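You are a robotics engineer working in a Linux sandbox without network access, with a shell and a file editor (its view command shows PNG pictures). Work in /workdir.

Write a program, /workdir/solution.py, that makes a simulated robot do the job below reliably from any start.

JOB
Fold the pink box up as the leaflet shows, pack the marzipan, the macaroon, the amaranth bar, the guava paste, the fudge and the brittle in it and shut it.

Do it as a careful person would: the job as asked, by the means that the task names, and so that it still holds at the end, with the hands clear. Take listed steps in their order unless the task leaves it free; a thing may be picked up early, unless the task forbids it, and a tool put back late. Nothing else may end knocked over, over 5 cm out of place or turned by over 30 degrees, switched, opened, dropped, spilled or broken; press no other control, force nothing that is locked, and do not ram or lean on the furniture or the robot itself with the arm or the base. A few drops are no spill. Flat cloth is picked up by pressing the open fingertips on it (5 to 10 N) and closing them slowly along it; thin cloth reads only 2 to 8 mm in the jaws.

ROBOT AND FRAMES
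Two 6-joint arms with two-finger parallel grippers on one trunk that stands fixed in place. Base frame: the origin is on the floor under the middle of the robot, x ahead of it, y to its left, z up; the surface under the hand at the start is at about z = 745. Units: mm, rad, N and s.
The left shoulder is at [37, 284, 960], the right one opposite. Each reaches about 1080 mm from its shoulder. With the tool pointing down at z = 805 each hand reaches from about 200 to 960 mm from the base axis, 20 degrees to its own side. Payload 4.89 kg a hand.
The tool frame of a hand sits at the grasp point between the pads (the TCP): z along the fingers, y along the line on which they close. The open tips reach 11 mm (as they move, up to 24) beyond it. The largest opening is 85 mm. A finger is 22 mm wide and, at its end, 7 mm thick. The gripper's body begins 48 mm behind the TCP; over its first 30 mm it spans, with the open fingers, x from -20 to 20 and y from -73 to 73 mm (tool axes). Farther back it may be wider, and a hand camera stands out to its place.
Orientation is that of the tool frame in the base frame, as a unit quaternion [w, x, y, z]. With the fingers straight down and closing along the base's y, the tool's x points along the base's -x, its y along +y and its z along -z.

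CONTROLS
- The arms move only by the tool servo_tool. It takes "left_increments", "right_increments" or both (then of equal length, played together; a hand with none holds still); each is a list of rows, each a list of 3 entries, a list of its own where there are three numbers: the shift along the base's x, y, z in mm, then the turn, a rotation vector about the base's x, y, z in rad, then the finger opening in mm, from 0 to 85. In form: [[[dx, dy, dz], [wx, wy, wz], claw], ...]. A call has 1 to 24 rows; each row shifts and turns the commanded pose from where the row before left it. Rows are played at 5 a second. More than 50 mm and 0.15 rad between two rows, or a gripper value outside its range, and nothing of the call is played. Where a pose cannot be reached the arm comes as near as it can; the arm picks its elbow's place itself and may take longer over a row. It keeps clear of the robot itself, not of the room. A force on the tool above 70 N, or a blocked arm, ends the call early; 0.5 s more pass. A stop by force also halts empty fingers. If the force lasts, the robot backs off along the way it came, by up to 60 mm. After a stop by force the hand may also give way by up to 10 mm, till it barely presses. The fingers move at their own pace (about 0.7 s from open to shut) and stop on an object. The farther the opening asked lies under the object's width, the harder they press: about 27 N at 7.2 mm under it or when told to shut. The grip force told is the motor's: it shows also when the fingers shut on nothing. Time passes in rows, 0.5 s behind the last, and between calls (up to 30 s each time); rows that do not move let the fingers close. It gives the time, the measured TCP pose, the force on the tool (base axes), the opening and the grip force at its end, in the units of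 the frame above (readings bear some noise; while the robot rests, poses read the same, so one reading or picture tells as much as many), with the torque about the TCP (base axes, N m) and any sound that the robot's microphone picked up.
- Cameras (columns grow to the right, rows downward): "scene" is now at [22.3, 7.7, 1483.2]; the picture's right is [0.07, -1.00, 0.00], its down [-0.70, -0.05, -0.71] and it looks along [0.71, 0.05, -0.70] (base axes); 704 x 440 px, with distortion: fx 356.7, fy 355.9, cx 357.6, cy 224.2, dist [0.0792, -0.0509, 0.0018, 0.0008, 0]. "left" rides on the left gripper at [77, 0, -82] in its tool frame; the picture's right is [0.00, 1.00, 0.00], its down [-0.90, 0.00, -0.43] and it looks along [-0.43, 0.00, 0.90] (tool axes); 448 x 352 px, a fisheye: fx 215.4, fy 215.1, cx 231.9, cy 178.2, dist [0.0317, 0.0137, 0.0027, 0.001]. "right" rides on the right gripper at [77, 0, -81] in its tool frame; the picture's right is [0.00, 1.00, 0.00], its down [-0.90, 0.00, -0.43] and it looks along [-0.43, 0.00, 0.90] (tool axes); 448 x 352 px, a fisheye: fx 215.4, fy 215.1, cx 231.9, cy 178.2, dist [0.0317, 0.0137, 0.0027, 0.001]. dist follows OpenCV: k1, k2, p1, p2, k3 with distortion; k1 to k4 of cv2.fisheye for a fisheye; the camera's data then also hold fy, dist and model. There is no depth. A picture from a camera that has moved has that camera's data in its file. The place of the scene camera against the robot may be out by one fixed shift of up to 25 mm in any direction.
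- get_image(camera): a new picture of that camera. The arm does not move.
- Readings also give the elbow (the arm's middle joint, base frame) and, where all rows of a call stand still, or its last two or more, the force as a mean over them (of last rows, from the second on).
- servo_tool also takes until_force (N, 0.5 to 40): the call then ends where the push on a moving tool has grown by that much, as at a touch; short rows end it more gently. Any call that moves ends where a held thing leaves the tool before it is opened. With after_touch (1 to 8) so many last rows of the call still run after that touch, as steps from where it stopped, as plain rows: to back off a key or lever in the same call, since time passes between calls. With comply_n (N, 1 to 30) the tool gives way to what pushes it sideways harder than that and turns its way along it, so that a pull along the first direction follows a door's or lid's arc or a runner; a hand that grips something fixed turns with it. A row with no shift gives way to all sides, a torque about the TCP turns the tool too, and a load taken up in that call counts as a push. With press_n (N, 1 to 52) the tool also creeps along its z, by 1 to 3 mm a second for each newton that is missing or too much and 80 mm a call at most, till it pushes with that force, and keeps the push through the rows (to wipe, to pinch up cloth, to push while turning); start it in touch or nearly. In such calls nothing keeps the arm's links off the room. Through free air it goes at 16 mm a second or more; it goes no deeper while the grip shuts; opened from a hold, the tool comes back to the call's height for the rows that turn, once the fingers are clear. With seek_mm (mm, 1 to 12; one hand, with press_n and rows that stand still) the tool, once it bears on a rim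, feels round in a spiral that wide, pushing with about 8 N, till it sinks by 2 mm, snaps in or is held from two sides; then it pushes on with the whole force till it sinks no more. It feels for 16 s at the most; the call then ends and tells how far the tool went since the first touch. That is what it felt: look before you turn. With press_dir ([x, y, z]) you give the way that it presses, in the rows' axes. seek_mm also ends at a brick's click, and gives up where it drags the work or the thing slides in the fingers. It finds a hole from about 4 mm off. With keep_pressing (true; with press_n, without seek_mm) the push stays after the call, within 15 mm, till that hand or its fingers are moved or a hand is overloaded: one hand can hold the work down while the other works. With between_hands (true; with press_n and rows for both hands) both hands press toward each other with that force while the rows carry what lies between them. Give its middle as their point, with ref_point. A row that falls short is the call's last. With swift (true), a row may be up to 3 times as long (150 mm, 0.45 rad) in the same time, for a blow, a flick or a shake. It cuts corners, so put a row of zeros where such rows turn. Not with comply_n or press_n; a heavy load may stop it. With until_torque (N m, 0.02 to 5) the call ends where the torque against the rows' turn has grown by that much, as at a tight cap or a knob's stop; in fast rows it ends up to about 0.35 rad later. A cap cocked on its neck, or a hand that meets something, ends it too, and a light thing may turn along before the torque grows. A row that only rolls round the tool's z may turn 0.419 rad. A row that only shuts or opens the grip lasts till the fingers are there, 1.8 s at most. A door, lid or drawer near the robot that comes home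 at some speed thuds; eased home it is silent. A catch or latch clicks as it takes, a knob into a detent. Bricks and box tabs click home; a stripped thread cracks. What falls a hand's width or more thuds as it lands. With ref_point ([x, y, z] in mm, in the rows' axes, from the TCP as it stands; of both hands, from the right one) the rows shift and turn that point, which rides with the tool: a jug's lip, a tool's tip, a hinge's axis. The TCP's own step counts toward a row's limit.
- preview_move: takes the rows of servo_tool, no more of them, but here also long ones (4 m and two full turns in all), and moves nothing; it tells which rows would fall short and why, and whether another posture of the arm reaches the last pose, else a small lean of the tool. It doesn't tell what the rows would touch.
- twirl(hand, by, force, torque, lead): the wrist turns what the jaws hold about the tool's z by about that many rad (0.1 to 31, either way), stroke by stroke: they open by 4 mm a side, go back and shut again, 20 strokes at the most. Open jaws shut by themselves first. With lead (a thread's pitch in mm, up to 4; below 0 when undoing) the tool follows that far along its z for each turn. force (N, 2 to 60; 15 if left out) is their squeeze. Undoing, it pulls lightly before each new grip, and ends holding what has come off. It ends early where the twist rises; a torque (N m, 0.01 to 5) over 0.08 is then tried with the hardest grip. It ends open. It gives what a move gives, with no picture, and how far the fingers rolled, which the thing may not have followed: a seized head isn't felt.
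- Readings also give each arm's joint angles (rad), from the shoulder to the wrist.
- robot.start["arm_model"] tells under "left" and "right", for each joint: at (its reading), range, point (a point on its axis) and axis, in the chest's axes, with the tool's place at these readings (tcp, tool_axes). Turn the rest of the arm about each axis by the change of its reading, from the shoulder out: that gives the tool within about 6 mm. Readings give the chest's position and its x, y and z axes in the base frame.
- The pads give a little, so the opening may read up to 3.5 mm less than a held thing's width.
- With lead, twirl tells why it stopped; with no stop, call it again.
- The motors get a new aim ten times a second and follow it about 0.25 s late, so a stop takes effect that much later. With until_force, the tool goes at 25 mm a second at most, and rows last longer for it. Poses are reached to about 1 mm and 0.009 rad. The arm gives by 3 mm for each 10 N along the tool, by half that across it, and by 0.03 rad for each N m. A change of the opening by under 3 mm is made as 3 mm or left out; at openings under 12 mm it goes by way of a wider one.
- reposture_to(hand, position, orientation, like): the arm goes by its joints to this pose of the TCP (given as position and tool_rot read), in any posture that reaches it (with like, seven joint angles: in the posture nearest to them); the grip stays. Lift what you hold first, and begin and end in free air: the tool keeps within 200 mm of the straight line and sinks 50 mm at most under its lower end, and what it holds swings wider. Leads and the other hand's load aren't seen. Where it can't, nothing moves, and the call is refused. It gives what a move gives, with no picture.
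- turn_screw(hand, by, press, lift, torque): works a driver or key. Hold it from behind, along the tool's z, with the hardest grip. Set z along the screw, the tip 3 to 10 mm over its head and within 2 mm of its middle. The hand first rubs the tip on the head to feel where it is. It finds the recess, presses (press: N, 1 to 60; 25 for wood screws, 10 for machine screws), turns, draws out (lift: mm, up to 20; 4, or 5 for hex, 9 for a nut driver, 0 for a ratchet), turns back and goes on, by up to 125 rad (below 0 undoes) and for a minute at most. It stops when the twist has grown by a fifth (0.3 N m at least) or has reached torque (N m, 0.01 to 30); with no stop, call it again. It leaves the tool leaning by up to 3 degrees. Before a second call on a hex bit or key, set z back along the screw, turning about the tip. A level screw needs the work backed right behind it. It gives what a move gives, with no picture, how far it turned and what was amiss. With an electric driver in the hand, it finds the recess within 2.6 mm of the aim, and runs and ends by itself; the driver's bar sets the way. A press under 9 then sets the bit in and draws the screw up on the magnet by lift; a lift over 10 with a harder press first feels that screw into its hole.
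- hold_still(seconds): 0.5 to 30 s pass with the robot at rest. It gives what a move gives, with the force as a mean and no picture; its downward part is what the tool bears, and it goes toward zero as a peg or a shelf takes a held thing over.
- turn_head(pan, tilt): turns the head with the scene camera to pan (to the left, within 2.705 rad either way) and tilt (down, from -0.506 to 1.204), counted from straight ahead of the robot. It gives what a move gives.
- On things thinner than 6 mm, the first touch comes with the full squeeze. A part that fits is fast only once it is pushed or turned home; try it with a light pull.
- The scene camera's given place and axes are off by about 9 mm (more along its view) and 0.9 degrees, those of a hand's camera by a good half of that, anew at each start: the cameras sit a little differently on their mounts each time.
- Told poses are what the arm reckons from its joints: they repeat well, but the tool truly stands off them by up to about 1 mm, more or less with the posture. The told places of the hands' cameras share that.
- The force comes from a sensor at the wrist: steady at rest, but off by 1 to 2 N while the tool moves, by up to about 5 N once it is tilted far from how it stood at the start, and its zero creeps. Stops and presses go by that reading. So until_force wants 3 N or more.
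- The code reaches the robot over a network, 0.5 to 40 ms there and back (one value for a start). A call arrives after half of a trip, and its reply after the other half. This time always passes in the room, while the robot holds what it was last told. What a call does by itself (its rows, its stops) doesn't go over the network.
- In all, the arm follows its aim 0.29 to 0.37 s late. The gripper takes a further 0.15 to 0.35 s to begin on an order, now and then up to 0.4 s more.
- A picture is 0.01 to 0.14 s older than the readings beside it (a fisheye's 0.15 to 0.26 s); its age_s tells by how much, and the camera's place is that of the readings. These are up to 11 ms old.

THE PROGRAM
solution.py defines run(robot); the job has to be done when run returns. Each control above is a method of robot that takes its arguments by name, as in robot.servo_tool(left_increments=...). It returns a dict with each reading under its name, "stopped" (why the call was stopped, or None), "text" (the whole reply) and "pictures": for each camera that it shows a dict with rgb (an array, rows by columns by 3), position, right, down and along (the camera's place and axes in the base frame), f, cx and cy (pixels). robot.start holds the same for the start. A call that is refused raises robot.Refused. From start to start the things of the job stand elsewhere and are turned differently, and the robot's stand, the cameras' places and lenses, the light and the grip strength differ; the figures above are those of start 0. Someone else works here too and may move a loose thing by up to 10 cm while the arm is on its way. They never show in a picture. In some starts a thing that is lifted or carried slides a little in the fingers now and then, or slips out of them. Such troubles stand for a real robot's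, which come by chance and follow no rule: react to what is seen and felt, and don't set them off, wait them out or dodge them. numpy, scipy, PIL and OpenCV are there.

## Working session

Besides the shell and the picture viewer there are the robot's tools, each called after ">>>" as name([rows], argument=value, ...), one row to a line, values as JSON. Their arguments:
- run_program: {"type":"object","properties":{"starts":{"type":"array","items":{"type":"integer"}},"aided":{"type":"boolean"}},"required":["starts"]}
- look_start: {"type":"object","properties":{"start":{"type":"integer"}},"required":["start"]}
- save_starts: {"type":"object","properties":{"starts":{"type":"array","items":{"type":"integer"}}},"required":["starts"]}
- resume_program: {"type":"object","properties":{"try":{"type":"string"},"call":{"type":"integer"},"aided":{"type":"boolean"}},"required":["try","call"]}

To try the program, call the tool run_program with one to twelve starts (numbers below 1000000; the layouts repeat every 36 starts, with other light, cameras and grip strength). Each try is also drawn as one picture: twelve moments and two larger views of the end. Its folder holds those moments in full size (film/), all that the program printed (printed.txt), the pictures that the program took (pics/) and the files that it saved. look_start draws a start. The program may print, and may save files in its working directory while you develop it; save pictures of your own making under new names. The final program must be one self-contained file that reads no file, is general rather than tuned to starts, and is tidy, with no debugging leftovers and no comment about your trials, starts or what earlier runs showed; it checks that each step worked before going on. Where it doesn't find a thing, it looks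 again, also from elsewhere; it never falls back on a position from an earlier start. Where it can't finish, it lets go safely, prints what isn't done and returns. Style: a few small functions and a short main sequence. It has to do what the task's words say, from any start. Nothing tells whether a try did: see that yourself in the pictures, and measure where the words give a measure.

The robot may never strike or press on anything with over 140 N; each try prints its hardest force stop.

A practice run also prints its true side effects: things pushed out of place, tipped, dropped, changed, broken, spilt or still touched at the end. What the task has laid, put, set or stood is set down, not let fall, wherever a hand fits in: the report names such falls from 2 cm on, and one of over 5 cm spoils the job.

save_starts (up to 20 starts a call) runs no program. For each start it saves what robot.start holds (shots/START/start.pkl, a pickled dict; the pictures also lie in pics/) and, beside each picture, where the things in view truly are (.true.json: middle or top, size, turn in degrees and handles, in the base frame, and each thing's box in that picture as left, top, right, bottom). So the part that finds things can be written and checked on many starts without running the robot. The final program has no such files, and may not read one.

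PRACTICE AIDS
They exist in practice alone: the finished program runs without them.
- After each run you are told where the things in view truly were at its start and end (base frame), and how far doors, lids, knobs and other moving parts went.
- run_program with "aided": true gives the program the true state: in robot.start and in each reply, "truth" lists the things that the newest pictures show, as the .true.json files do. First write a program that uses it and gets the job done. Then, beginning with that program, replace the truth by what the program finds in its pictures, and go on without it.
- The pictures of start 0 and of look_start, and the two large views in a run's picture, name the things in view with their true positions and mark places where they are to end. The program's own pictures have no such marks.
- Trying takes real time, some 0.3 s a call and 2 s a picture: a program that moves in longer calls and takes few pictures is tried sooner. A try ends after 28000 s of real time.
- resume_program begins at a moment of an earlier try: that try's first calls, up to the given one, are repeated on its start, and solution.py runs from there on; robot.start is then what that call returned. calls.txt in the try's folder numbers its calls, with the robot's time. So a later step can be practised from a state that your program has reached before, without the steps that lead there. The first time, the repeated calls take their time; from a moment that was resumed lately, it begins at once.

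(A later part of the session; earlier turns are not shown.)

```bash
cd /workdir; cat src/a_core.py src/c_job.py
```

```text
"""Fold the pink box, pack the six sweets in it and shut it.

Lengths are in mm and angles in degrees. The box frame has its origin on the table under the
middle of the floor, Y toward the lid, Z up, and X toward the side that is far from the robot.
"""
import re
from collections import namedtuple
from contextlib import suppress
from itertools import product

import cv2
import numpy as np
from scipy.ndimage import gaussian_filter
from scipy.optimize import linear_sum_assignment
from scipy.signal import fftconvolve
from scipy.spatial.transform import Rotation

LEFT, RIGHT = HANDS = ("left", "right")
EX, EY, UP = np.eye(3)
DOWN = np.diag([-1.0, 1.0, -1.0])       # fingers down, closing along y, camera toward -x
STAY = (None, None)                     # a waypoint that only lets time pass
TABLE_Z = 745.0
STIFFNESS = 2.6                         # N per mm of an arm that pushes down
SHOULDER = {LEFT: np.array([60.0, 420.0]), RIGHT: np.array([60.0, -420.0])}


class Failed(Exception):
    """A step that did not work."""


# ---------------------------------------------------------------- geometry

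def vec(*values):
    return np.array(values, float)


def sin(angle):
    return np.sin(np.radians(angle))


def cos(angle):
    return np.cos(np.radians(angle))


def heading(v):
    return np.degrees(np.arctan2(v[1], v[0]))


def wrap(angle, period=360):
    return (angle + period / 2) % period - period / 2


def rx(a):
    return np.array([[1, 0, 0], [0, cos(a), -sin(a)], [0, sin(a), cos(a)]])


def ry(a):
    return np.array([[cos(a), 0, sin(a)], [0, 1, 0], [-sin(a), 0, cos(a)]])


def rz(a):
    return np.array([[cos(a), -sin(a), 0], [sin(a), cos(a), 0], [0, 0, 1]])


def tip(gap, finger=0, edge=0):
    """A point at the fingers' ends in the tool frame: between them, or on the pad of finger +-1."""
    reach = np.interp(gap, [0, 20, 40, 60, 73, 85], [24.1, 24.3, 22.6, 19.1, 15.6, 11.2])
    return vec(edge, finger * gap / 2, reach)


def dip(turn, gap):
    """How far the fingers' lowest corner lies under the point between their ends."""
    return 11 * abs(turn[2, 0]) + max(gap / 2, 4) * abs(turn[2, 1])


def leaning(hand, point, roll):
    """Fingers down, but leaning toward the hand's shoulder as far as reaching the point takes."""
    away = point[:2] - SHOULDER[hand]
    lean = np.degrees(np.arcsin(np.clip((np.linalg.norm(away) - 870) / 266, 0, 0.75)))
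    return rz(heading(away)) @ ry(-lean) @ rz(roll) @ DOWN


# ---------------------------------------------------------------- moving the arms

class Arms:
    """Moves the hands through waypoints (point, orientation, opening, spot of the tool that goes
    to the point), given in the working frame. None keeps what was there before."""

    def __init__(self, robot):
        self.robot, self.last, self.clicks, self.pressing = robot, robot.start, 0, {}
        self.aim = {hand: self.pose(hand) for hand in HANDS}
        self.claw = {hand: min(85.0, self.gap(hand)) for hand in HANDS}
        self.set_frame((0, 0, 0))

    def set_frame(self, place):
        self.origin, self.axes = vec(place[0], place[1], TABLE_Z), rz(place[2])

    def pose(self, hand):
        w, x, y, z = self.last[hand + "_tool_rot"]
        return vec(*self.last[hand + "_position"]), Rotation.from_quat([x, y, z, w]).as_matrix()

    def gap(self, hand):
        return max(0.0, self.last[hand + "_finger_gap"])

    def force(self, hand):
        return self.axes.T @ self.last[hand + "_force"]

    def height(self, hand):
        position, turn = self.pose(hand)
        return (position + turn @ tip(self.gap(hand)))[2] - TABLE_Z

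    def squeezes(self, newtons):
        return 12 < self.gap(RIGHT) < 56 and self.last["right_finger_force"] > newtons

    def holds_sweet(self):
        """The grip force reads noisily, so a light grip is given three readings."""
        for _ in range(2):
            if not self.squeezes(0.3):
                self.wait(0.5)
        return self.squeezes(0.3)

    def note(self, reply):
        self.last = reply
        self.clicks += sum(line.count("click") for line in reply["text"].splitlines() if "heard" in line)
        trace(self, reply)  #dev

    def wait(self, seconds):
        self.note(self.robot.hold_still(seconds=seconds))

    def settle(self, hand):
        """Takes the pose that the hand rests at as the one that it was told."""
        self.wait(0.5)
        self.aim[hand] = self.pose(hand)

    def poses(self, hand, way, step, turn):
        """Cuts waypoints into poses that lie one row apart."""
        (position, rot), claw, out = self.aim[hand], self.claw[hand], []
        for point, orient, gap, spot in (tuple(w) + (None,) * (4 - len(w)) for w in way):
            claw = claw if gap is None else float(gap)
            rot2 = rot if orient is None else self.axes @ orient
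            spot = tip(claw) if spot is None else spot
            position2 = position if point is None else self.origin + self.axes @ point - rot2 @ spot
            shift, swing = position2 - position, Rotation.from_matrix(rot2 @ rot.T).as_rotvec()
            count = max(1, int(np.ceil(max(np.linalg.norm(shift) / step, np.linalg.norm(swing) / turn))))
            out += [(position + shift * k, Rotation.from_rotvec(swing * k).as_matrix() @ rot, claw)
                    for k in np.arange(1, count + 1) / count]
            position, rot = position2, rot2
        return out

    def rows(self, hand, poses):
        out = []
        for position, rot, claw in poses:
            shift = position - self.aim[hand][0]
            swing = Rotation.from_matrix(rot @ self.aim[hand][1].T).as_rotvec()
            shift *= min(1, 49.9 / (np.linalg.norm(shift) + 1e-9))
            swing *= min(1, 0.149 / (np.linalg.norm(swing) + 1e-9))
            out.append([shift.tolist(), swing.tolist(), claw])
            self.aim[hand] = self.aim[hand][0] + shift, Rotation.from_rotvec(swing).as_matrix() @ self.aim[hand][1]
            self.claw[hand] = claw
        return out

    def move(self, ways, step=45.0, turn=0.14, **options):
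        """Plays the ways of one or both hands; tells whether a touch ended them."""
        plan = {hand: self.poses(hand, way, step, turn) for hand, way in ways.items()}
        length = max(len(poses) for poses in plan.values())
        plan = {hand: poses + poses[-1:] * (length - len(poses)) for hand, poses in plan.items()}
        done = resumed = 0
        while done < length:
            rows = {hand + "_increments": self.rows(hand, poses[done:done + 24]) for hand, poses in plan.items()}
            self.note(self.robot.servo_tool(**rows, **options))
            why = self.last["stopped"]
            if not why:
                done += 24
                continue
            self.aim.update({hand: self.pose(hand) for hand in plan})
            row = re.search(r"row (\d+)", why)
            if "held thing" in why and row and resumed < 6:     # card that slides off a pad counts as that
                done, resumed = done + int(row.group(1)) - 1, resumed + 1
            elif "until_force" in options:
                return True
            else:
                raise Failed("an arm was stopped: " + why)
        for hand in plan:
            astray = np.linalg.norm(self.pose(hand)[0] - self.aim[hand][0])
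            if astray > 4 and np.linalg.norm(self.force(hand)) < 3 and "press_n" not in options:
                say("   ASTRAY", hand, (self.pose(hand)[0] - self.aim[hand][0]).round(1))  #dev
                self.settle(hand)
        return False

    def go(self, hand, *way, **options):
        return self.move({hand: way}, **options)

    def shift(self, hand, by, **options):
        point = self.axes.T @ (self.aim[hand][0] - self.origin) + by
        return self.go(hand, (point, None, None, vec(0, 0, 0)), **options)

    def grip(self, hand, gap):
        self.go(hand, (None, None, gap))

    def press(self, hand, newtons, way=-UP, rows=3, **options):
        self.go(hand, *[STAY] * rows, press_n=newtons, press_dir=(self.axes @ way).tolist(), **options)

    def bear_down(self, hand, newtons):
        """Keeps a hand that touches the work pressing on it while the other one moves."""
        self.shift(hand, -UP * newtons / 3.1, step=6)
        self.press(hand, newtons, keep_pressing=True)
        self.pressing[hand] = newtons

    def touch_down(self, spots, newtons):
        """Brings hands from free air onto these spots; tells how much higher each would push with the given force."""
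        self.move({hand: [(point + UP * 10, *rest), STAY, STAY] for hand, (point, *rest) in spots.items()})
        free = {hand: self.force(hand)[2] for hand in spots}
        self.move({hand: [spot, STAY, STAY] for hand, spot in spots.items()}, step=6)
        return {hand: np.clip((self.force(hand)[2] - free[hand] - newtons) / STIFFNESS, -5, 5) for hand in spots}

    def let_go(self, hand, height=100):
        """Frees a hand from what it holds or presses on, and lifts it to at least this height."""
        self.pressing.pop(hand, None)
        if 1.5 < self.gap(hand) < 56:
            self.grip(hand, self.gap(hand) + 28)
        self.shift(hand, UP * max(20, height - self.height(hand)))
        self.settle(hand)


# ---------------------------------------------------------------- doing and checking

FINGERS_ACROSS = rz(-90) @ DOWN         # closing along X, camera toward the lid
FRONT_HINGE, BACK_HINGE = vec(0, -96.6, 0), vec(0, 96.6, 1.5)


def attempt(arms, eyes, spots, after, fold, *args, halfway=()):
    """Makes a fold, and makes it again until the pictures from these spots show it."""
    for _ in range(3):
        try:
            fold(arms, *args)
        except Failed:
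            say('   FAILED', fold.__name__)  #dev
            for hand in spots:
                arms.let_go(hand)
            for hand, newtons in arms.pressing.items():
                arms.press(hand, newtons, keep_pressing=True)
        if eyes.check(spots, after, halfway):
            return
    raise Failed("the card does not stay folded")


def pin(arms, eyes, hand, y, turn, spots):
    """Pins the box down with a closed fingertip on its floor; tells whether it still lay where it was."""
    place, corner = eyes.place, tip(0, edge=11 * np.sign(-turn[2, 0]))
    arms.go(hand, *[(vec(0, y, z), turn, 0, corner) for z in (95, 45)])
    if not arms.go(hand, (vec(0, y, 12), turn, 0, corner), until_force=10):
        arms.go(hand, (vec(0, y, 3), turn, 0, corner))
        arms.bear_down(hand, 33)
    show(arms, 'hold', hand)  #dev
    eyes.check(spots)
    if hand in arms.pressing and np.all(np.abs(eyes.place - place) < (10, 15, 6)):
        return True
    arms.let_go(hand)
    return False


def work_place(eyes, inset, yaw, room, least_y):
    """A place for the box so far in from the table's edge, with room between it and the sweets."""
    x = eyes.edge + inset
    clear = [point[1] + np.sqrt(max(0, room ** 2 - (point[0] - x) ** 2)) for point, *_ in eyes.sweets.values()]
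    return vec(x, max([least_y, *clear]), yaw)


# ---------------------------------------------------------------- placing the blank

def drag_spots(arms, x, z, gap):
    """A spot over the blank for each hand."""
    spots = {}
    for hand, y, roll in ((LEFT, 200, 0), (RIGHT, -160, 70)):
        turn = arms.axes.T @ leaning(hand, arms.origin + arms.axes @ (x, y, 0), roll)
        spots[hand] = vec(x, y, z + dip(turn, 0)), turn, gap
    return spots


def drag(arms, shift, ahead):
    """Draws the blank along with a closed fingertip of each hand; they lose a part of the way."""
    spots = drag_spots(arms, ahead, 1, 0)
    arms.move({hand: [(point + UP * 70, turn, 0), STAY] for hand, (point, turn, _) in spots.items()})
    rise = arms.touch_down(spots, 9)
    ways = {hand: [(arms.axes.T @ (*part[:2], 0) + rz(part[2]) @ point + UP * rise[hand], None)
                   for part in np.linspace(0, shift, 5)] for hand, (point, _, _) in spots.items()}
    arms.move({hand: way + [STAY] for hand, way in ways.items()}, step=30)
    show(arms, 'dragged')  #dev
    arms.move({hand: [(way[-1][0] + UP * z, None) for z in (12, 70)] for hand, way in ways.items()})


def slide_blank(arms, eyes, slack):
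    """Drags the blank, look by look, to where its near side overhangs the table's edge."""
    goal, gain, weight = work_place(eyes, 104, -15, 300, 190), 1.3, vec(1, 1, 10)
    say('goal', goal.round())  #dev
    for _ in range(10):
        start, miss = eyes.place, goal - eyes.place
        if np.all(np.abs(miss) < slack):
            return
        if miss[0] < -40:               # keep away from the sweets on the way
            miss[1] = max(miss[1], 0)
        shift = miss + np.clip(miss * (gain - 1), -80, 80)
        drag(arms, shift, np.clip((miss[0] - shift[0]) / 2, -40, 40))
        eyes.expect(start + miss * 0.8)
        eyes.check(drag_spots(arms, 0, 140, 85))
        gain = np.clip(0.92 * (shift * weight @ shift) / max(1, (eyes.place - start) * weight @ shift), 1, 2.2)
        say('   cmd', shift.round(), 'moved', (eyes.place - start).round(), 'gain %.2f' % gain)  #dev
    raise Failed("the blank does not slide to the table's edge")


def place_blank(arms, eyes):
    eyes.survey()
    eyes.check(drag_spots(arms, 0, 140, 85))
    slide_blank(arms, eyes, (12, 25, 6))
    eyes.calibrate()
    for _ in range(3):
        slide_blank(arms, eyes, (5, 14, 3))
        arms.go(LEFT, (vec(-50, 140, 150), FINGERS_ACROSS, 85))
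        if pin(arms, eyes, RIGHT, -55, rx(35) @ rz(90) @ DOWN, {LEFT: (vec(-50, 40, 130), FINGERS_ACROSS, 85)}):
            return
    raise Failed("the blank does not stay in place")


# ---------------------------------------------------------------- sides and ears

def peel_far_side(arms, hinge):
    """Lifts the far side off the table by the friction of a pad pushed against its edge."""
    turn, pad, width = ry(5) @ FINGERS_ACROSS, tip(60, 1), 47.8
    start = hinge + EX * (width + 9) - UP * 1.2
    arms.go(LEFT, (start + UP * 70, turn, 60, pad))
    start = start + UP * arms.touch_down({LEFT: (start, turn, 60, pad)}, 3)[LEFT]
    pushed = start - EX * 11
    arms.go(LEFT, (start, turn, 60, pad), (pushed, turn, 60, pad), step=4)
    show(arms, 'at edge z %.1f' % start[2], LEFT)  #dev
    arms.press(LEFT, 16, -EX, rows=6)
    arms.go(LEFT, *[(pushed - EX * width + (width - a / 48) * vec(cos(a), 0, sin(a)), turn, 60, pad)
                    for a in np.linspace(8, 48, 6)], step=10)
    show(arms, 'peeled', LEFT)  #dev
    arms.shift(LEFT, vec(22, 0, 3))
    arms.settle(LEFT)


def fold_side(arms, side):
    """Folds a side up and well over, so that it springs back to upright."""
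    hinge, out = vec(side * 91.5, 10, 0), side * EX

    def on_face(a, radius):
        return hinge + UP * 1.5 + radius * (out * cos(a) + UP * sin(a)) + 1.5 * (out * sin(a) - UP * cos(a))

    def under_edge(a, tilt):
        turn = ry(side * tilt) @ FINGERS_ACROSS
        return on_face(a, 47.8) + turn[:, 2] * 14 - out * 1.0, turn, 60, tip(60, side)
< truncated lines 353-521 >
..., ("side", -1): 89, ("side", 1): 89}
    attempt(arms, eyes, {RIGHT: front_pose(-110, 125, 0, 60)}, {"front": 39, ("side", -1): 90}, raise_front)
    attempt(arms, eyes, {RIGHT: wall_pose(-85, 110, 30, 85)}, {"front": 51, "top": 48, "inner": 24}, roll_front)
    attempt(arms, eyes, {RIGHT: wall_pose(-20, 130, 0, 85), LEFT: (vec(30, 40, 130), rx(-25) @ FINGERS_ACROSS, 85)},
            locked, shut_front)


# ---------------------------------------------------------------- back wall, wings and flap

OVER_LID = {LEFT: (vec(60, 120, 235), ry(12) @ DOWN, 85)}
LID_REST = 35                           # the angle that the back wall springs back to


def carry_box(arms, eyes, goal):
    """Carries the box by its front wall, just clear of the table."""
    arms.move({RIGHT: [front_pose(-17, 90, 0, 40), front_pose(-17, 20, 0, 40)], LEFT: [(vec(0, 220, 235), *OVER_LID[LEFT][1:])]})
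    arms.go(RIGHT, front_pose(3.3, 20, 0, 0), *[STAY] * 4, front_pose(3.3, 28, 0, 0))
    eyes.expect(goal)
    arms.go(RIGHT, front_pose(3.3, 28, 0, 0), front_pose(3.3, 20, 0, 0), STAY, step=20, turn=0.07)
    show(arms, 'carried', RIGHT)  #dev
    arms.go(RIGHT, front_pose(-12, 20, 0, 30), *[STAY] * 3, front_pose(-12, 80, 0, 30))
    eyes.check({RIGHT: front_pose(-30, 120, 0, 85), **OVER_LID})


def turn_box(arms, eyes):
    """Sets the box where its lid hangs over the table's edge, and pins it there."""
    inset, yaw = (np.interp(eyes.edge, [580, 680], ends) for ends in ([124, 112], [20, 31]))
    goal = work_place(eyes, inset, yaw, 200, 170)
    say('goal', goal.round())  #dev
    for _ in range(4):
        if np.any(np.abs(eyes.place - goal) > (12, 25, 6)):
            carry_box(arms, eyes, goal)
        elif pin(arms, eyes, RIGHT, -20, ry(-15) @ rx(20) @ DOWN, OVER_LID):
            return
    raise Failed("the box does not stay at the table's edge")


def lid_frame(angle):
    """The lid's hinge, its direction and its inner normal when it stands at this angle."""
    wall = min(angle, 90)
    return BACK_HINGE + 50.1 * vec(0, cos(wall), sin(wall)), vec(0, cos(angle), sin(angle)), vec(0, -sin(angle), cos(angle))


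def raise_back(arms):
    """Stands the back wall up by lifting the lid where it overhangs the table."""
    turn = ry(-44) @ FINGERS_ACROSS

    def arc(a):
        return vec(np.interp(a, [0, 90], [-108, -100]), 96.6 + 103 * cos(a), 103 * sin(a)), turn, 0

    arms.go(LEFT, (vec(-137, 180, 110), ry(-25) @ FINGERS_ACROSS, 0), (vec(-137, 180, 30), turn, 0), (vec(-136, 180, -22), turn, 0),
            *[arc(a) for a in range(-14, 92, 7)], STAY, STAY)
    show(arms, 'lid up', LEFT)  #dev
    arms.wait(3)
    arms.go(LEFT, *[arc(a) for a in range(84, 25, -9)], (vec(-140, 190, 35), turn, 0),
            (vec(-165, 190, 200), ry(-15) @ FINGERS_ACROSS, 0))


def flap_frame(part, angle, swing, slant):
    """For a wing (part +-1) or the flap (0): the tool's orientation, the crease, outward, inner normal."""
    hinge, along, normal = lid_frame(angle)
    if part:
        out, axis, crease = part * EX, along, hinge + part * EX * 87.1 + along * 150
    else:
        out, axis, crease = along, -EX, hinge + along * 183
    across = cos(swing) * out - sin(swing) * normal
    z = -(axis * cos(slant) + across * sin(slant))
    x = -part * (across * cos(slant) - axis * sin(slant)) if part else -EX
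    return np.c_[x, np.cross(z, x), z], crease, out, normal


def twist_flap(arms, part):
    """Pinches a wing or the flap and breaks its crease by turning the hand about it."""
    top, sag = (100, 0) if part else (110, 20)
    back = 0.585 * (top - 15)           # where the card springs back to

    def pose(a, gap, rise, lift=0):
        turn, crease, out, normal = flap_frame(part, LID_REST + rise, -a, np.interp(a, [0, 100], [10, 32]) if part else 90)
        point = crease + (25 if part else 18) * (cos(a) * out + sin(a) * normal) - turn[:, 2] * lift
        return point - (5 * lid_frame(LID_REST + rise)[1] if part else 0), turn, gap, vec(0, 0, 24)

    ready = pose(0, 80, -3, 125)
    arms.go(LEFT, (ready[0] + UP * 80, *ready[1:]), ready, pose(0, 80, -3))
    arms.go(LEFT, pose(0, 80, 0), pose(0, 2, 0))
    show(arms, 'pinch', LEFT)  #dev
    arms.go(LEFT, *[pose(a, 2, -sag * a / top) for a in np.linspace(8, top, top // 8)], STAY, STAY)
    show(arms, 'twisted', LEFT)  #dev
    arms.go(LEFT, *[pose(a, 8, np.interp(a, [back, top], [6, -sag])) for a in np.linspace(top - 8, back, 6)],
            pose(back, 40, 3), pose(back, 40, 3, 100 if part else 60))


def squeeze_flap(arms, part):
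    """Stands the lid up with one finger and presses a wing or the flap toward it with the other.
    The flap is bent less, so that it bears on the front wall and holds the lid shut."""
    def pose(a, angle, wider=0, lift=0, aside=0):
        swing = 90 - a / 2
        turn, crease, out, normal = flap_frame(part, angle, swing, np.clip(angle - 15, 0, 30) if part else 90)
        if not part:
            turn = rx(max(0, swing - angle + 22)) @ turn
        finger = 1 if turn[:, 1] @ (sin(swing) * out + cos(swing) * normal) < 0 else -1
        gap = min(85, 60 * cos(a / 2) + 3 * sin(a / 2) + wider)
        point = crease + out * (aside - 30) - 1.5 * normal + lift * (lid_frame(angle)[1] if part else -turn[:, 2])
        return point, turn, gap, tip(gap, finger, 11 * part)

    if part:
        top, aside, approach = 168, 40, [pose(50, 40, 30, 120, 60), pose(50, 22, 30, 60, 70), pose(50, 20, 30, 0, 45)]
    else:
        top, aside, approach = 148, 0, [(vec(0, 400, 290), rx(-50) @ DOWN, 85), pose(50, 42, 30, 140), pose(50, 26, 30, 120)]
    arms.go(LEFT, *approach, *[pose(50, angle, 30) for angle in np.linspace(20 if part else 26, 92, 10)])
    show(arms, 'caught', LEFT)  #dev
    arms.go(LEFT, pose(50, 92, 12), *[pose(a, 92) for a in np.linspace(50, top, 12)], *[STAY] * 4)
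    show(arms, 'squeezed', LEFT)  #dev
    arms.wait(1 if part else 4)
    arms.go(LEFT, *[pose(a, 92) for a in np.linspace(top - 10, 90, 5)], *[pose(90, angle, 15) for angle in np.linspace(85, 34, 7)],
            pose(90, 34, 35, 100, aside), pose(90, 50, 35, 140, aside))


def fold_flap(arms, part):
    twist_flap(arms, part)
    squeeze_flap(arms, part)


def fold_back(arms, eyes):
    turn_box(arms, eyes)
    attempt(arms, eyes, OVER_LID, {"back": LID_REST}, raise_back)


def fold_flaps(arms, eyes):
    for part, angle, back in ((-1, 94, LID_REST), (1, 94, LID_REST), (0, 84, 29)):
        folded, halfway = ({("flap", part): a, "back": back} for a in (angle, 52))
        attempt(arms, eyes, OVER_LID, folded, fold_flap, part, halfway=halfway)
    arms.go(LEFT, (vec(0, 340, 260), rx(-30) @ DOWN))
    arms.let_go(RIGHT, 120)


# ---------------------------------------------------------------- packing and shutting

# name: how far it is squeezed, X in the box, Y where it comes down, Y where it is left, tilt of the hand
PACKING = {
    "marzipan": (7, 37, -27, -27, 0),
    "macaroon": (4, -35, -27, -27, 0),
    "amaranth bar": (4, 37, 38, 3, 6),
    "guava paste": (2.2, -35, 38, 3, 6),
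    "fudge": (4, 37, 58, 58, 12),
    "brittle": (4, -35, 58, 58, 12),
}
PACK_LEAN = 24
OVER_BOX = {RIGHT: (vec(0, -20, 130), rx(8) @ ry(-PACK_LEAN) @ DOWN, 85)}


def grasp_turn(point, yaw=None):
    """The hand's orientation for a sweet: closing across it, and leaning enough to reach it."""
    away = point[:2] - SHOULDER[RIGHT]
    off = 0 if yaw is None else wrap(yaw - heading(away), 180)
    for lean, tilt in ((PACK_LEAN, 0), (28, 0), (28, 6), (31, 6), (31, 12), (32, 18)):
        turn = rz(heading(away) + off) @ rx(-np.sign(off) * tilt) @ ry(-lean) @ DOWN
        if 266 * turn[:2, 2] @ away / np.linalg.norm(away) >= np.linalg.norm(away) - 905:
            break
    return turn


def take(arms, point, turn, width, squeeze):
    """Shuts the fingers on a sweet, no harder than it takes; tells how high their ends stand over its foot."""
    spot, low = tip(width), 2.5 + dip(turn, width)
    arms.go(RIGHT, *[(point + UP * z, turn, width + 18, spot) for z in (70, 36)], STAY)
    arms.go(RIGHT, (point + UP * low, turn, None, spot), STAY, until_force=5)
    if arms.height(RIGHT) < point[2] + low + 9:
        for deeper in (0, 1.5, 3):
            arms.grip(RIGHT, width - squeeze - deeper)
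            say('   grip', arms.last['right_finger_gap'], arms.last['right_finger_force'])  #dev
            if arms.squeezes(1):
                break
            arms.grip(RIGHT, width + 10)
    return max(low, arms.height(RIGHT) - point[2])


def pull_clear(arms, eyes, name):
    """Draws a sweet away from the front wall, with the fingers closing along the wall."""
    point, yaw, look, _ = eyes.sweets[name]
    width = look.width
    if yaw is None:
        yaw = eyes.place[2] + 90
    elif abs(wrap(yaw - eyes.place[2], 180)) < 45:
        yaw, width = yaw + 90, look.length
    turn = leaning(RIGHT, point, wrap(yaw - heading(point[:2] - SHOULDER[RIGHT]), 180))
    take(arms, point, turn, width, PACKING[name][0])
    arms.set_frame(eyes.place)
    if arms.holds_sweet():
        arms.shift(RIGHT, vec(0, -172 - eyes.in_box(point)[1], 1), step=15)


def pick(arms, eyes, name, lost):
    """Lifts a sweet. Returns how far it will hang under the fingertips in the box, or None if it isn't held."""
    squeeze, *_, tilt = PACKING[name]
    point, yaw, look, _ = eyes.sweet(name, lost)
    x, y, _ = eyes.in_box(point)
    if abs(x) < 120 and y > -160:
        say('   PULL', name, round(x), round(y), yaw and round(wrap(yaw - eyes.place[2], 180)))  #dev
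        pull_clear(arms, eyes, name)
        return None
    if yaw is None and point[2] == 0:   # off the board, the fingers close along its edge
        yaw = 90
    turn = grasp_turn(point, yaw)
    low = take(arms, point, turn, look.width, squeeze)
    arms.go(RIGHT, *[(point + UP * z, turn, None, tip(look.width)) for z in (25, 36 + low)], step=20)
    pitch = np.degrees(np.arcsin(abs(turn[2, 0]))) - PACK_LEAN
    return low + look.length / 2 * abs(sin(pitch)) + look.width / 2 * sin(tilt) if arms.holds_sweet() else None


def put(arms, eyes, name, hang):
    """Carries the held sweet low over the front wall and sets it down; tells whether it came into the box."""
    _, x, entry, y, tilt = PACKING[name]
    start, width = eyes.in_box(eyes.sweets[name].point), eyes.sweets[name].look.width

    def way(*points):
        return [(vec(*point) + UP * hang, rx(tilt) @ ry(-PACK_LEAN) @ DOWN, None, tip(width)) for point in points]

    arms.set_frame(eyes.place)
    if start[1] > -160:                 # it lay beside the box
        arms.shift(RIGHT, -EY * (160 + start[1]))
    arms.go(RIGHT, *way((x, -165, 46)))
    mishap(arms, eyes, name, way, 0)  #dev
    if not arms.holds_sweet():
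        return False
    arms.go(RIGHT, *way((x, -135, 66), (x, -55, 66)))
    mishap(arms, eyes, name, way, 1)  #dev
    if not arms.holds_sweet():          # it fell on one side of the wall or the other
        arms.let_go(RIGHT, 130)
        return not eyes.hunt(name, eyes.before_box())
    arms.go(RIGHT, *way((x, entry, 50), (x, entry, 36)))
    if arms.go(RIGHT, *way(*[(x, entry, z) for z in (13, 10, 7, 5, 3)]), STAY, until_force=4):
        say('   touched', arms.height(RIGHT) - 3 - hang)  #dev
        hang = arms.height(RIGHT) - 3
    if y != entry:                      # a finger shoves the sweet before it to the front wall
        arms.go(RIGHT, *way((x, entry, 7), (x, y, 7), (x, y, 5), (x, y, 3.5)), STAY, until_force=6)
    show(arms, 'down ' + name, RIGHT)  #dev
    arms.grip(RIGHT, width + 7)
    arms.go(RIGHT, *way((x, y, 40)), (*OVER_BOX[RIGHT][:2], None, tip(width)), step=25)
    return True


def pack(arms, eyes):
    eyes.check(OVER_BOX)
    for name in PACKING:
        for again in range(6):
            hang = pick(arms, eyes, name, lost=again > 0)
            eyes.unpacked[name] = looks_after_fall(name)
            if hang is not None and put(arms, eyes, name, hang):
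                break
            say('   LOST', name)  #dev
            arms.let_go(RIGHT, 130)
            eyes.check(OVER_BOX)
        else:
            raise Failed(f"the {name} does not stay in the fingers")
        del eyes.unpacked[name]
        eyes.check(OVER_BOX)
        where(arms, name)  #dev


def swing_lid(arms):
    """Swings the lid shut with one closed hand while the other stops the box and tucks the flap in."""
    def behind_lid(angle, clear=0):
        hinge, along, normal = lid_frame(angle)
        clear += np.interp(angle, [28, 55], [12, 5])
        return hinge + along * 150 - normal * clear, rx(np.interp(angle, [28, 90, 165], [-68, -55, -25])) @ DOWN, 0

    def poke(y, z):
        return vec(-20, y, z), rx(55) @ ry(-15) @ DOWN, 0

    stop = rx(30) @ ry(-25) @ DOWN
    arms.go(RIGHT, (vec(-20, -135, 110), stop, 0), STAY, STAY, *[(vec(-20, y, 25), stop, 0) for y in (-125, -104)])
    arms.go(LEFT, *[(vec(0, y, z), behind_lid(28)[1], 0) for y, z in ((400, 290), (400, 220), (380, 90))],
            *[behind_lid(a) for a in (*np.linspace(28, 90, 8), *range(100, 161, 10), 164)], STAY)
    show(arms, 'shut 164')  #dev
    arms.go(RIGHT, (vec(-20, -125, 30), stop, 0), poke(-125, 69))
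    arms.go(RIGHT, poke(-78, 69), STAY, step=12)
    show(arms, 'tucked')  #dev
    arms.move({LEFT: [behind_lid(167), behind_lid(170), STAY], RIGHT: [poke(-78, 66), poke(-82, 63), STAY]}, step=5)
    arms.go(RIGHT, poke(-125, 69))
    show(arms, 'out')  #dev
    arms.go(LEFT, behind_lid(175), behind_lid(180), behind_lid(180, -8), STAY, until_force=15)
    show(arms, 'pressed')  #dev
    arms.wait(4)
    arms.go(LEFT, behind_lid(180, 20), step=4)
    arms.go(LEFT, behind_lid(180, 110), step=10)


def shut(arms, eyes):
    spots = {RIGHT: (vec(-30, -190, 150), ry(-20) @ rx(15) @ DOWN, 85), LEFT: (vec(0, 60, 290), rx(-15) @ DOWN, 85)}
    attempt(arms, eyes, spots, {"back": 90, "lid": 91}, swing_lid, halfway={"back": 50, "lid": 54})


# ---------------------------------------------------------------- the job

STEPS = {
    "laying the blank at the table's edge": place_blank,
    "folding the sides": fold_sides,
    "folding the ears": fold_ears,
    "folding the front wall": fold_front,
    "folding the back wall": fold_back,
    "folding the wings and the flap": fold_flaps,
    "packing the sweets": pack,
    "shutting the lid": shut,
}


def give_up(arms):
    """Sets down what is held, and lifts both hands clear."""
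    for hand in HANDS:
        with suppress(Failed, arms.robot.Refused):
            arms.settle(hand)
            if hand == RIGHT and arms.holds_sweet():
                arms.shift(hand, -UP * arms.height(hand), until_force=4)
            arms.let_go(hand, 170)


def run(robot):
    arms = Arms(robot)
    eyes = Eyes(arms)
    for count, step in enumerate(STEPS.values()):
        try:
            step(arms, eyes)
        except (Failed, robot.Refused) as why:
            give_up(arms)
            print(f"Not done ({why}):", ", ".join(list(STEPS)[count:]))
            return
    print("The box is folded, packed and shut.")
```

```bash
cd /workdir; sed -n 112,290p src/c_job.py
```

```text
    show(arms, 'at edge z %.1f' % start[2], LEFT)  #dev
    arms.press(LEFT, 16, -EX, rows=6)
    arms.go(LEFT, *[(pushed - EX * width + (width - a / 48) * vec(cos(a), 0, sin(a)), turn, 60, pad)
                    for a in np.linspace(8, 48, 6)], step=10)
    show(arms, 'peeled', LEFT)  #dev
    arms.shift(LEFT, vec(22, 0, 3))
    arms.settle(LEFT)


def fold_side(arms, side):
    """Folds a side up and well over, so that it springs back to upright."""
    hinge, out = vec(side * 91.5, 10, 0), side * EX

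    def on_face(a, radius):
        return hinge + UP * 1.5 + radius * (out * cos(a) + UP * sin(a)) + 1.5 * (out * sin(a) - UP * cos(a))

    def under_edge(a, tilt):
        turn = ry(side * tilt) @ FINGERS_ACROSS
        return on_face(a, 47.8) + turn[:, 2] * 14 - out * 1.0, turn, 60, tip(60, side)

    def over(a):
        gap = np.interp(a, [88, 120], [60, 30])
        return on_face(a, 39), ry(side * 5) @ FINGERS_ACROSS, gap, tip(gap, side)

    if side > 0:
        peel_far_side(arms, hinge)
        rise = [under_edge(a, 5) for a in np.arange(20, 84, 9)]
    else:                               # this side overhangs the table's edge
        rise = [under_edge(a, np.interp(a, [0, 83], [45, 5])) for a in np.arange(-7, 84, 9)]
    first, rest = rise[0][0], rise[0][1:]
    outside = first + out * (12 if side > 0 else 23)
    arms.go(LEFT, (outside + UP * (25 if side > 0 else 70), *rest), (outside, *rest), *rise,
            *[over(a) for a in np.linspace(88, 146, 8)], STAY, STAY)
    show(arms, 'over', LEFT)  #dev
    arms.wait(4)
    arms.go(LEFT, *[over(a) for a in (130, 113, 96, 80)],
            *[(hinge + out * 22 + UP * z, over(0)[1], 60, tip(60, side)) for z in (40, 75)])


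def fold_sides(arms, eyes):
    for side in (-1, 1):
        attempt(arms, eyes, {LEFT: (vec(side * 50, 40, 130), FINGERS_ACROSS, 85)}, {("side", side): 79}, fold_side, side)


def fold_ear(arms, hand, side, end, turn):
    """Sweeps an ear inward with one finger, then pinches it flat against its side."""
    inner = -1 if turn[0, 1] * side > 0 else 1
    pivot = vec(side * 93.5, end * 93.2, 18)

    def sweep(a):
        along, normal = vec(-side * sin(a), end * cos(a), 0), vec(side * cos(a), end * sin(a), 0)
        clear = 1.5 + 11 * abs(normal @ turn[:, 0]) + 3.5 * abs(normal @ turn[:, 1])
        gap = np.interp(a, [0, 80], [16, 55])
        return pivot + along * 40 + normal * clear, turn, gap, tip(gap, inner) + EY * inner * 3.5

    def pinch(gap, lift=0):
        return vec(side * 91.5, end * 67.2, 18 + lift), turn, gap, tip(gap, -inner)

    first = sweep(-20)
    arms.go(hand, (first[0] + UP * 55, *first[1:]), STAY, STAY, first, *[sweep(a) for a in np.linspace(-7, 125, 10)],
            *[pinch(gap) for gap in (40, 30, 22, 17)], STAY, STAY)
    show(arms, 'ear over', hand)  #dev
    arms.go(hand, pinch(25), pinch(25), pinch(25, 56))


def fold_ears(arms, eyes):
    spots = {LEFT: (vec(0, 70, 140), FINGERS_ACROSS, 85)}
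    for side in (1, -1):
        attempt(arms, eyes, spots, {("ear", side, 1): 86}, fold_ear, LEFT, side, 1, FINGERS_ACROSS)
    turn = rx(27) @ rz(90) @ DOWN
    spots = {RIGHT: (vec(0, -110, 130), turn, 85)}
    arms.let_go(RIGHT)
    eyes.check(spots)
    if not any(pin(arms, eyes, LEFT, 45, rx(-25) @ FINGERS_ACROSS, spots) for _ in range(3)):
        raise Failed("the box does not stay in place")
    for side in (1, -1):
        attempt(arms, eyes, spots, {("ear", side, -1): 86}, fold_ear, RIGHT, side, -1, turn)


# ---------------------------------------------------------------- the double front wall

def front_pose(y, z, tilt, gap, x=0):
    """The right hand's outer pad, so far inward from the front hinge and so high."""
    return FRONT_HINGE + vec(x, y, z), rx(tilt) @ ry(-15) @ DOWN, gap, tip(gap, -1, 8)


def wall_pose(y, z, tilt, gap):
    return front_pose(y, z, tilt, gap, -50)


def grip_near_side(arms):
    point, turn = vec(-91.5, 35, 16), rx(-15) @ FINGERS_ACROSS
    arms.let_go(LEFT)
    arms.go(LEFT, (point + (-14, 0, 70), turn, 66), STAY, STAY, (point - EX * 14, turn, 66))
    arms.go(LEFT, (point, turn, 0), *[STAY] * 3)
    show(arms, 'side grip', LEFT)  #dev
    if arms.gap(LEFT) < 1.5:
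        raise Failed("the near side is not in the fingers")


def raise_front(arms):
    """Tips the box to get a finger under the front strip, and stands the strip up."""
    def arc(a):
        radius = np.interp(a, [0, 50, 100], [92, 86, 80])
        return front_pose(-radius * cos(a), radius * sin(a), np.interp(a, [30, 90], [33, 10]), 60)

    grip_near_side(arms)
    arms.go(RIGHT, (vec(0, -160, 130), rx(22) @ DOWN, 60), front_pose(-116, 110, 33, 60), front_pose(-116, 40, 33, 60))
    arms.shift(LEFT, UP * 33, step=15)
    show(arms, 'box lifted')  #dev
    arms.go(RIGHT, front_pose(-116, 3, 33, 60), STAY, STAY, front_pose(-92, 3, 33, 60), front_pose(-92, 6, 33, 60))
    arms.shift(LEFT, -UP * 33, step=15)
    arms.bear_down(LEFT, 18)
    arms.go(RIGHT, *[arc(a) for a in range(10, 91, 8)])
    show(arms, 'front up', RIGHT)  #dev
    arms.go(RIGHT, *[arc(a) for a in (75, 60, 45)], front_pose(-100, 60, 0, 60), front_pose(-110, 70, 0, 60))


def roll_front(arms):
    """Breaks the two top creases in turn by rolling the strip over the ears with the closed fingers."""
    def over_top(a):
        clear = 1.5 + 4 * abs(cos(a + 35))
        return 24 * sin(a) - clear * cos(a), 51.7 + 24 * cos(a) + clear * sin(a), 35

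    def way(*points):
        return [front_pose(*point, 0, -30) for point in points]

    arms.go(RIGHT, *way((-112, 125, 20)), *[STAY] * 3)
    arms.go(RIGHT, *way((-100, 40, 35), *[(-76 * cos(a) - 5, 76 * sin(a), 35) for a in range(40, 91, 10)],
                        *[over_top(a) for a in range(15, 91, 15)]), STAY, STAY)
    show(arms, 'rolled', RIGHT)  #dev
    arms.wait(2)
    arms.go(RIGHT, *way((38, 53, 0), (38, 20, 0)), STAY, STAY, step=6)
    show(arms, 'pushed', RIGHT)  #dev
    arms.wait(1)
    arms.go(RIGHT, *way((38, 55, 0), (20, 125, 0)), step=20)


def double_front(arms):
    """Folds the inner wall down between the right fingers, and shuts them on the wall."""
    def fold(a):
        z = np.interp(a, [40, 90], [36, 14])
        reach = vec(1 + 6.6 * min(1, a / 90) + 38 * sin(a) - 1.5 * cos(a), 51.7 + 38 * cos(a) + 1.5 * sin(a) - z)
        return wall_pose(-1, z, heading(reach), np.linalg.norm(reach))

    arms.go(RIGHT, *[wall_pose(*p) for p in ((-85, 110, 30, 85), (-85, 85, 30, 85), (-56, 26, 30, 85), (-25, 26, 30, 85),
                                             (-10, 32, 30, 85), (-1, 36, 30, 85), (-1, 36, 60, 85), (-1, 36, 60, 70))], STAY, STAY)
    show(arms, 'wall up', RIGHT)  #dev
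    arms.go(RIGHT, *[fold(a) for a in (40, 55, 70, 80, 90)], STAY, *[fold(a) for a in (100, 110, 120, 130, 140, 148)], STAY, STAY)
    show(arms, 'fold 148', RIGHT)  #dev
    arms.go(RIGHT, *[wall_pose(-1.5, *p) for p in ((18, 4, 26), (20, 0, 22), (21, 0, 18), (22, 0, 14))], *[STAY] * 3)


def lock_front(arms):
    """Presses on the wall's top while the right hand lets the shut wall slip, till the tabs click into the floor."""
    top, turn, clicks = vec(58, -90, 57), rx(-14) @ ry(9) @ FINGERS_ACROSS, arms.clicks
    for newtons in (34, 41, 48, 48):
        arms.go(RIGHT, wall_pose(3.3, 22, 0, 0), *[STAY] * 5)
        show(arms, 'clamped', RIGHT)  #dev
        arms.let_go(LEFT)
        if arms.clicks > clicks:
            break
        if newtons == 34:
            arms.go(LEFT, (vec(50, 30, 110), turn, 0))
        arms.go(LEFT, (top + UP * 30, turn, 0), (top + UP * 10, turn, 0), STAY, (top, turn, 0))
        arms.bear_down(LEFT, newtons)
        show(arms, 'pressed')  #dev
        arms.go(RIGHT, wall_pose(3.3, 14, 0, 0), STAY, wall_pose(3.3, 21, 0, 0), step=3)
        show(arms, 'slid')  #dev
        arms.go(RIGHT, wall_pose(-3, 21, 0, 14), *[STAY] * 4)
        show(arms, 'opened')  #dev
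        arms.let_go(LEFT)
        if arms.clicks > clicks:
            break
    arms.go(RIGHT, wall_pose(-17, 22, 0, 40), *[STAY] * 3, wall_pose(-17, 70, 0, 40))
    arms.go(LEFT, (vec(50, 20, 120), turn))


def shut_front(arms):
```

```bash
cd /workdir; cat src/b_eyes.py; cat src/z_dev.py; cat mk
```

```text
class Eyes:
    """What the hands' cameras have shown of the table's edge, the box and the sweets."""

    def __init__(self, arms):
        self.arms, self.edge, self.folds, self.sweets = arms, 600, {}, {}
        self.unpacked = {name: [look] for name, look in SWEETS.items()}
        self.mounts, self.woods = {hand: np.zeros(6) for hand in HANDS}, {hand: [] for hand in HANDS}
        self.first = [self.view(hand, arms.last) for hand in HANDS]
        self.edge = table_edge(self.first)
        self.good_fit = 0.3             # all that can be asked till the mounts are known

    def view(self, hand, reply):
        return View(reply["pictures"][hand], self.mounts[hand], self.woods[hand], self.edge)

    def look(self, spots):
        self.arms.move({hand: [spot, STAY, STAY] for hand, spot in spots.items()})
        return snap(self, spots)  #dev
        return [self.view(hand, self.arms.robot.get_image(camera=hand)) for hand in spots]

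    def expect(self, place):
        self.place = place
        self.arms.set_frame(place)

    def locate(self, views, shapes, reach=108, turns=18):
        """Finds the box, folded to one of these shapes, where it was or so far from there."""
        starts = self.place, search_box(views, self.place, shapes[-1], reach, turns)
        fits = [fit_box(views, start, folds, 40) for start in starts for folds in shapes]
        place, quality = max(fits, key=lambda fit: fit[1] - np.linalg.norm(fit[0] - self.place) / (10 * reach))
        if quality > self.good_fit:
            self.expect(place)
        located(self, place, quality)  #dev
        return quality > self.good_fit

    def check(self, spots, after=(), halfway=()):
        """Finds the box from these spots, else from higher up; tells whether it has the folds after a step."""
        old, new = ({**self.folds, **dict(folds)} for folds in (halfway, after))
        self.arms.set_frame(self.place)
        for away in ((0, 0, 0), (0, 0, 60), (-40, 0, 120)):
            views = self.look({hand: (point + away, *rest) for hand, (point, *rest) in spots.items()})
            if self.locate(views, [old, new] if after else [new]):
                if after: say('   evidence %.2f' % evidence(views, self.place, old, new), after)  #dev
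                if after and evidence(views, self.place, old, new) < 0.5:
                    return False
                self.folds = new
                return True
        raise Failed("the box is not to be seen")

    def survey(self):
        """Looks over the table from more and more places, till the blank and the sweets are found."""
        views, found = [], False
        for tilt, *spots in ((12, (740, 250), (740, -100)), (-3, (830, 330), (840, -190)),
                             (12, (700, 420), (720, -280)), (-8, (850, 220), (820, -60))):
            self.arms.set_frame((0, 0, 0))
            views += self.look({hand: (vec(*spot, 240), ry(tilt) @ DOWN, 85) for hand, spot in zip(HANDS, spots)})
            self.place = vec(self.edge + 200, 250, 0)
            found = len(views) > 2 and self.locate(views, [{}], 180, 54)
            if found and self.take_stock(views[1::2]):
                return
        if not found:
            raise Failed("the blank is not to be seen")

    def calibrate(self):
        """Learns how the cameras sit on their mounts by looking at the blank with the hands turned three ways."""
        views = []
        for roll, x, y, z in ((0, 40, 150, 200), (70, 10, 170, 190), (-90, -20, 130, 170)):
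            views += self.look({LEFT: (vec(x, y, z), rz(roll) @ DOWN, 85), RIGHT: (vec(x, -y, z), rx(12) @ rz(-roll) @ DOWN, 85)})
        self.locate(views, [{}])
        self.expect(fit_box(views, self.place, {}, 40, list(self.mounts.values()))[0])
        self.edge, self.good_fit = table_edge(self.first), 0.45
        self.take_stock(self.overview + views[1::2])
        located(self, self.place, 0); say('   edge', self.edge, 'mounts', np.round(list(self.mounts.values()), 1).tolist())  #dev

    def in_box(self, points):
        """Points that are given in x, y and height over the table, in the box frame."""
        return (points - vec(*self.place[:2], 0)) @ rz(self.place[2])

    def before_box(self):
        return vec(*self.place[:2], 0) - rz(self.place[2]) @ EY * 140

    def open_ground(self, points):
        """Where a sweet could lie: on the table, in reach and outside the box."""
        x, y, _ = np.moveaxis(self.in_box(points), -1, 0)
        near = (points[..., 0] > self.edge) & (np.linalg.norm(points[..., :2] - SHOULDER[RIGHT], axis=-1) < 1090)
        return near & ((np.abs(x) > 108) | (y < -110))

    def take_stock(self, views):
        """Notes where the sweets lie; tells whether all are seen."""
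        self.overview = views
        self.sweets.update(find_sweets(views, self.unpacked, RIGHT_SIDE, 260, self.open_ground, self.sweets))
        return len(self.sweets) == len(SWEETS)

    def look_down(self, point, turn, offsets, reach):
        """The sweets round a point, seen with the right hand so far from it."""
        self.arms.set_frame((0, 0, 0))
        views = [self.look({RIGHT: (point + offset - turn[:, 2] * 20, turn, 85)})[0] for offset in offsets]
        return find_sweets(views, self.unpacked, point, reach, self.open_ground, self.sweets)

    def close_up(self, name):
        """Finds a sweet anew from right above where it was noted; tells whether it is there."""
        point, yaw, *_ = self.sweets[name]
        seen = self.look_down(point, grasp_turn(point, yaw), (UP * 170, UP * 105), 130).get(name)
        del self.sweets[name]
        if seen and np.linalg.norm(seen.point - point) < 32:
            self.sweets[name] = seen
        return name in self.sweets

    def hunt(self, name, start):
        """Looks for a sweet from high up, all the way from a point to the box; tells whether it is found."""
        self.sweets.pop(name, None)
        way = np.linspace(start, self.before_box(), 1 + round(np.linalg.norm(start - self.before_box()) / 140))
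        found = [self.look_down(point, grasp_turn(point), ((-40, -50, 230), (-90, 40, 210)), 200) for point in way]
        for sighting in sorted((each[name] for each in found if name in each), key=lambda each: -each.score):
            self.sweets[name] = sighting
            if self.close_up(name):
                return True
        return False

    def sweet(self, name, lost):
        """A close sighting of a sweet. One that was lost is not expected where it was."""
        start = self.sweets[name].point if name in self.sweets else RIGHT_SIDE
        if not lost and name in self.sweets and self.close_up(name):
            return self.sweets[name]
        for aside in ((0, 0, 0), (-60, -110, 0), (-60, 110, 0), (-140, 0, 0)):
            if self.hunt(name, start + aside):
                return self.sweets[name]
        raise Failed(f"the {name} is not to be seen")


# ---------------------------------------------------------------- dev only
import os, pickle, json, time, traceback
_log=open('log.txt','w'); _dat=open('data.pkl','wb')
START=int((re.findall(r'start(\d+)',os.getcwd()) or [0])[-1]); VAR=START//36
TRUTH={}; _now=[[]]; _tag=['']; _seen=set()
def say(*a): _log.write(' '.join(map(str,a))+'\n'); _log.flush()
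def absorb(reply):
    _now[0]=reply.get('truth',[])
    for t in _now[0]: TRUTH[t['name']]=dict(t,t=reply.get('t'))
def trace(arms,reply):
    absorb(reply)
    extra=[l for l in reply['text'].split('\n') if l and 'joints allow' not in l and not l.startswith(('t:','left_','right_','chest','head','stopped'))]
    if extra: say('   NOTE',str(extra)[:300])
    if reply['stopped']: say('   STOPPED',reply['stopped'][:90])
def angles():
    o=''
    for t in _now[0]:
        if t['name']=='pink box': o+=f"box {t['centre'][0]:.0f} {t['centre'][1]:.0f} y{t['yaw']:.0f} "+(f"z{t['centre'][2]:.0f} t{t['tilt']} " if t['tilt'] else '')
    for t in sorted(_now[0],key=lambda t:t['name']):
        if 'now' in t and abs(t['now'])>1.5: o+=f"{''.join(w[0] for w in t['name'].split()[2:]) if t['name']!='pink box lid' else 'lid'}={t['now']:.0f} "
    return o
def _where(arms,k):
    p,R=arms.pose(k); return arms.axes.T@(p+R@tip(arms.gap(k))-arms.origin)
def show(arms,tag,h=None):
    o=_tag[0]=tag
    for k in HANDS:
        if h in (None,k): o+=f" |{k[0]} {np.round(_where(arms,k)).astype(int).tolist()} F{np.round(arms.force(k)).astype(int).tolist()} g{arms.gap(k):.0f}".replace(', ',' ')
    say(f"[{arms.last['t']}]",o,angles())
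def snap(eyes,spots):
    arms=eyes.arms; pics={}; views=[]; now={}
    for c in spots:
        r=arms.robot.get_image(camera=c); absorb(r); now.update({t['name']:t for t in _now[0]}); views.append(eyes.view(c,r))
        if 'heard' in r['text']: say('   HEARD IN PICTURE')
        p=dict(r['pictures'][c]); p['truth']=r.get('truth',[]); p['rgb']=cv2.imencode('.png',np.asarray(p['rgb'])[...,::-1].copy())[1]; pics[c]=p
    _now[0]=list(now.values())
    pickle.dump(dict(tag=_tag[0],t=arms.last['t'],pics=pics,truth=dict(TRUTH),state=dict({k:getattr(eyes,k,None) for k in ('place','folds','edge','mounts','woods')},packed=set(SWEETS)-set(eyes.unpacked))),_dat); _dat.flush()
    return views
def located(eyes,place,q):
    t=TRUTH.get('pink box'); e=(place-vec(*t['centre'][:2],t['yaw'])).round(1) if t else ''
    say(f"[{eyes.arms.last['t']}] LOOK",place.round(1),'q%.2f'%q,'err',e,angles())
def stock(found):
    o=''
    for n in SWEETS:
        if n in found:
            p,y,lk,s=found[n]; t=TRUTH.get(n); o+=f" | {n[:4]} {s:.2f} "+(f"e{np.linalg.norm(p[:2]-t['centre'][:2]):.0f}" if t else f"{p[0]:.0f},{p[1]:.0f}")+(f" z{p[2]:.0f}" if p[2]!=9 else '')+(f" w{lk.width}" if lk!=SWEETS[n] else '')
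    say('   sweets',o)
def where(arms,name):
    o=''
    for n in SWEETS:
        t=TRUTH.get(n)
        if t: o+=f" {n[:4]} {(arms.axes.T@(vec(*t['centre'])-arms.origin)).round().astype(int).tolist()}".replace(', ',' ')+(f" tilt{t['tilt']}" if t['tilt'] else '')
        if n==name: break
    say('   at',o)
_fs=find_sweets
def find_sweets(*a): f=_fs(*a); stock(f); return f
def mishap(*a): pass
_run=run
def run(robot):
    try: absorb(robot.start); _run(robot)
    except Exception as e: say(traceback.format_exc()); print('CRASH',repr(e)[:100])
#!/bin/bash
# mk [extra file] : dev build ;  mk final : tidy build
cd /workdir
if [ "$1" = final ]; then cat src/a_core.py src/b_see.py src/b_sweets.py src/b_eyes.py src/c_job.py | grep -v '#dev$' > solution.py
else cat src/a_core.py src/b_see.py src/b_sweets.py src/b_eyes.py src/c_job.py src/z_dev.py $1 > solution.py; fi
```

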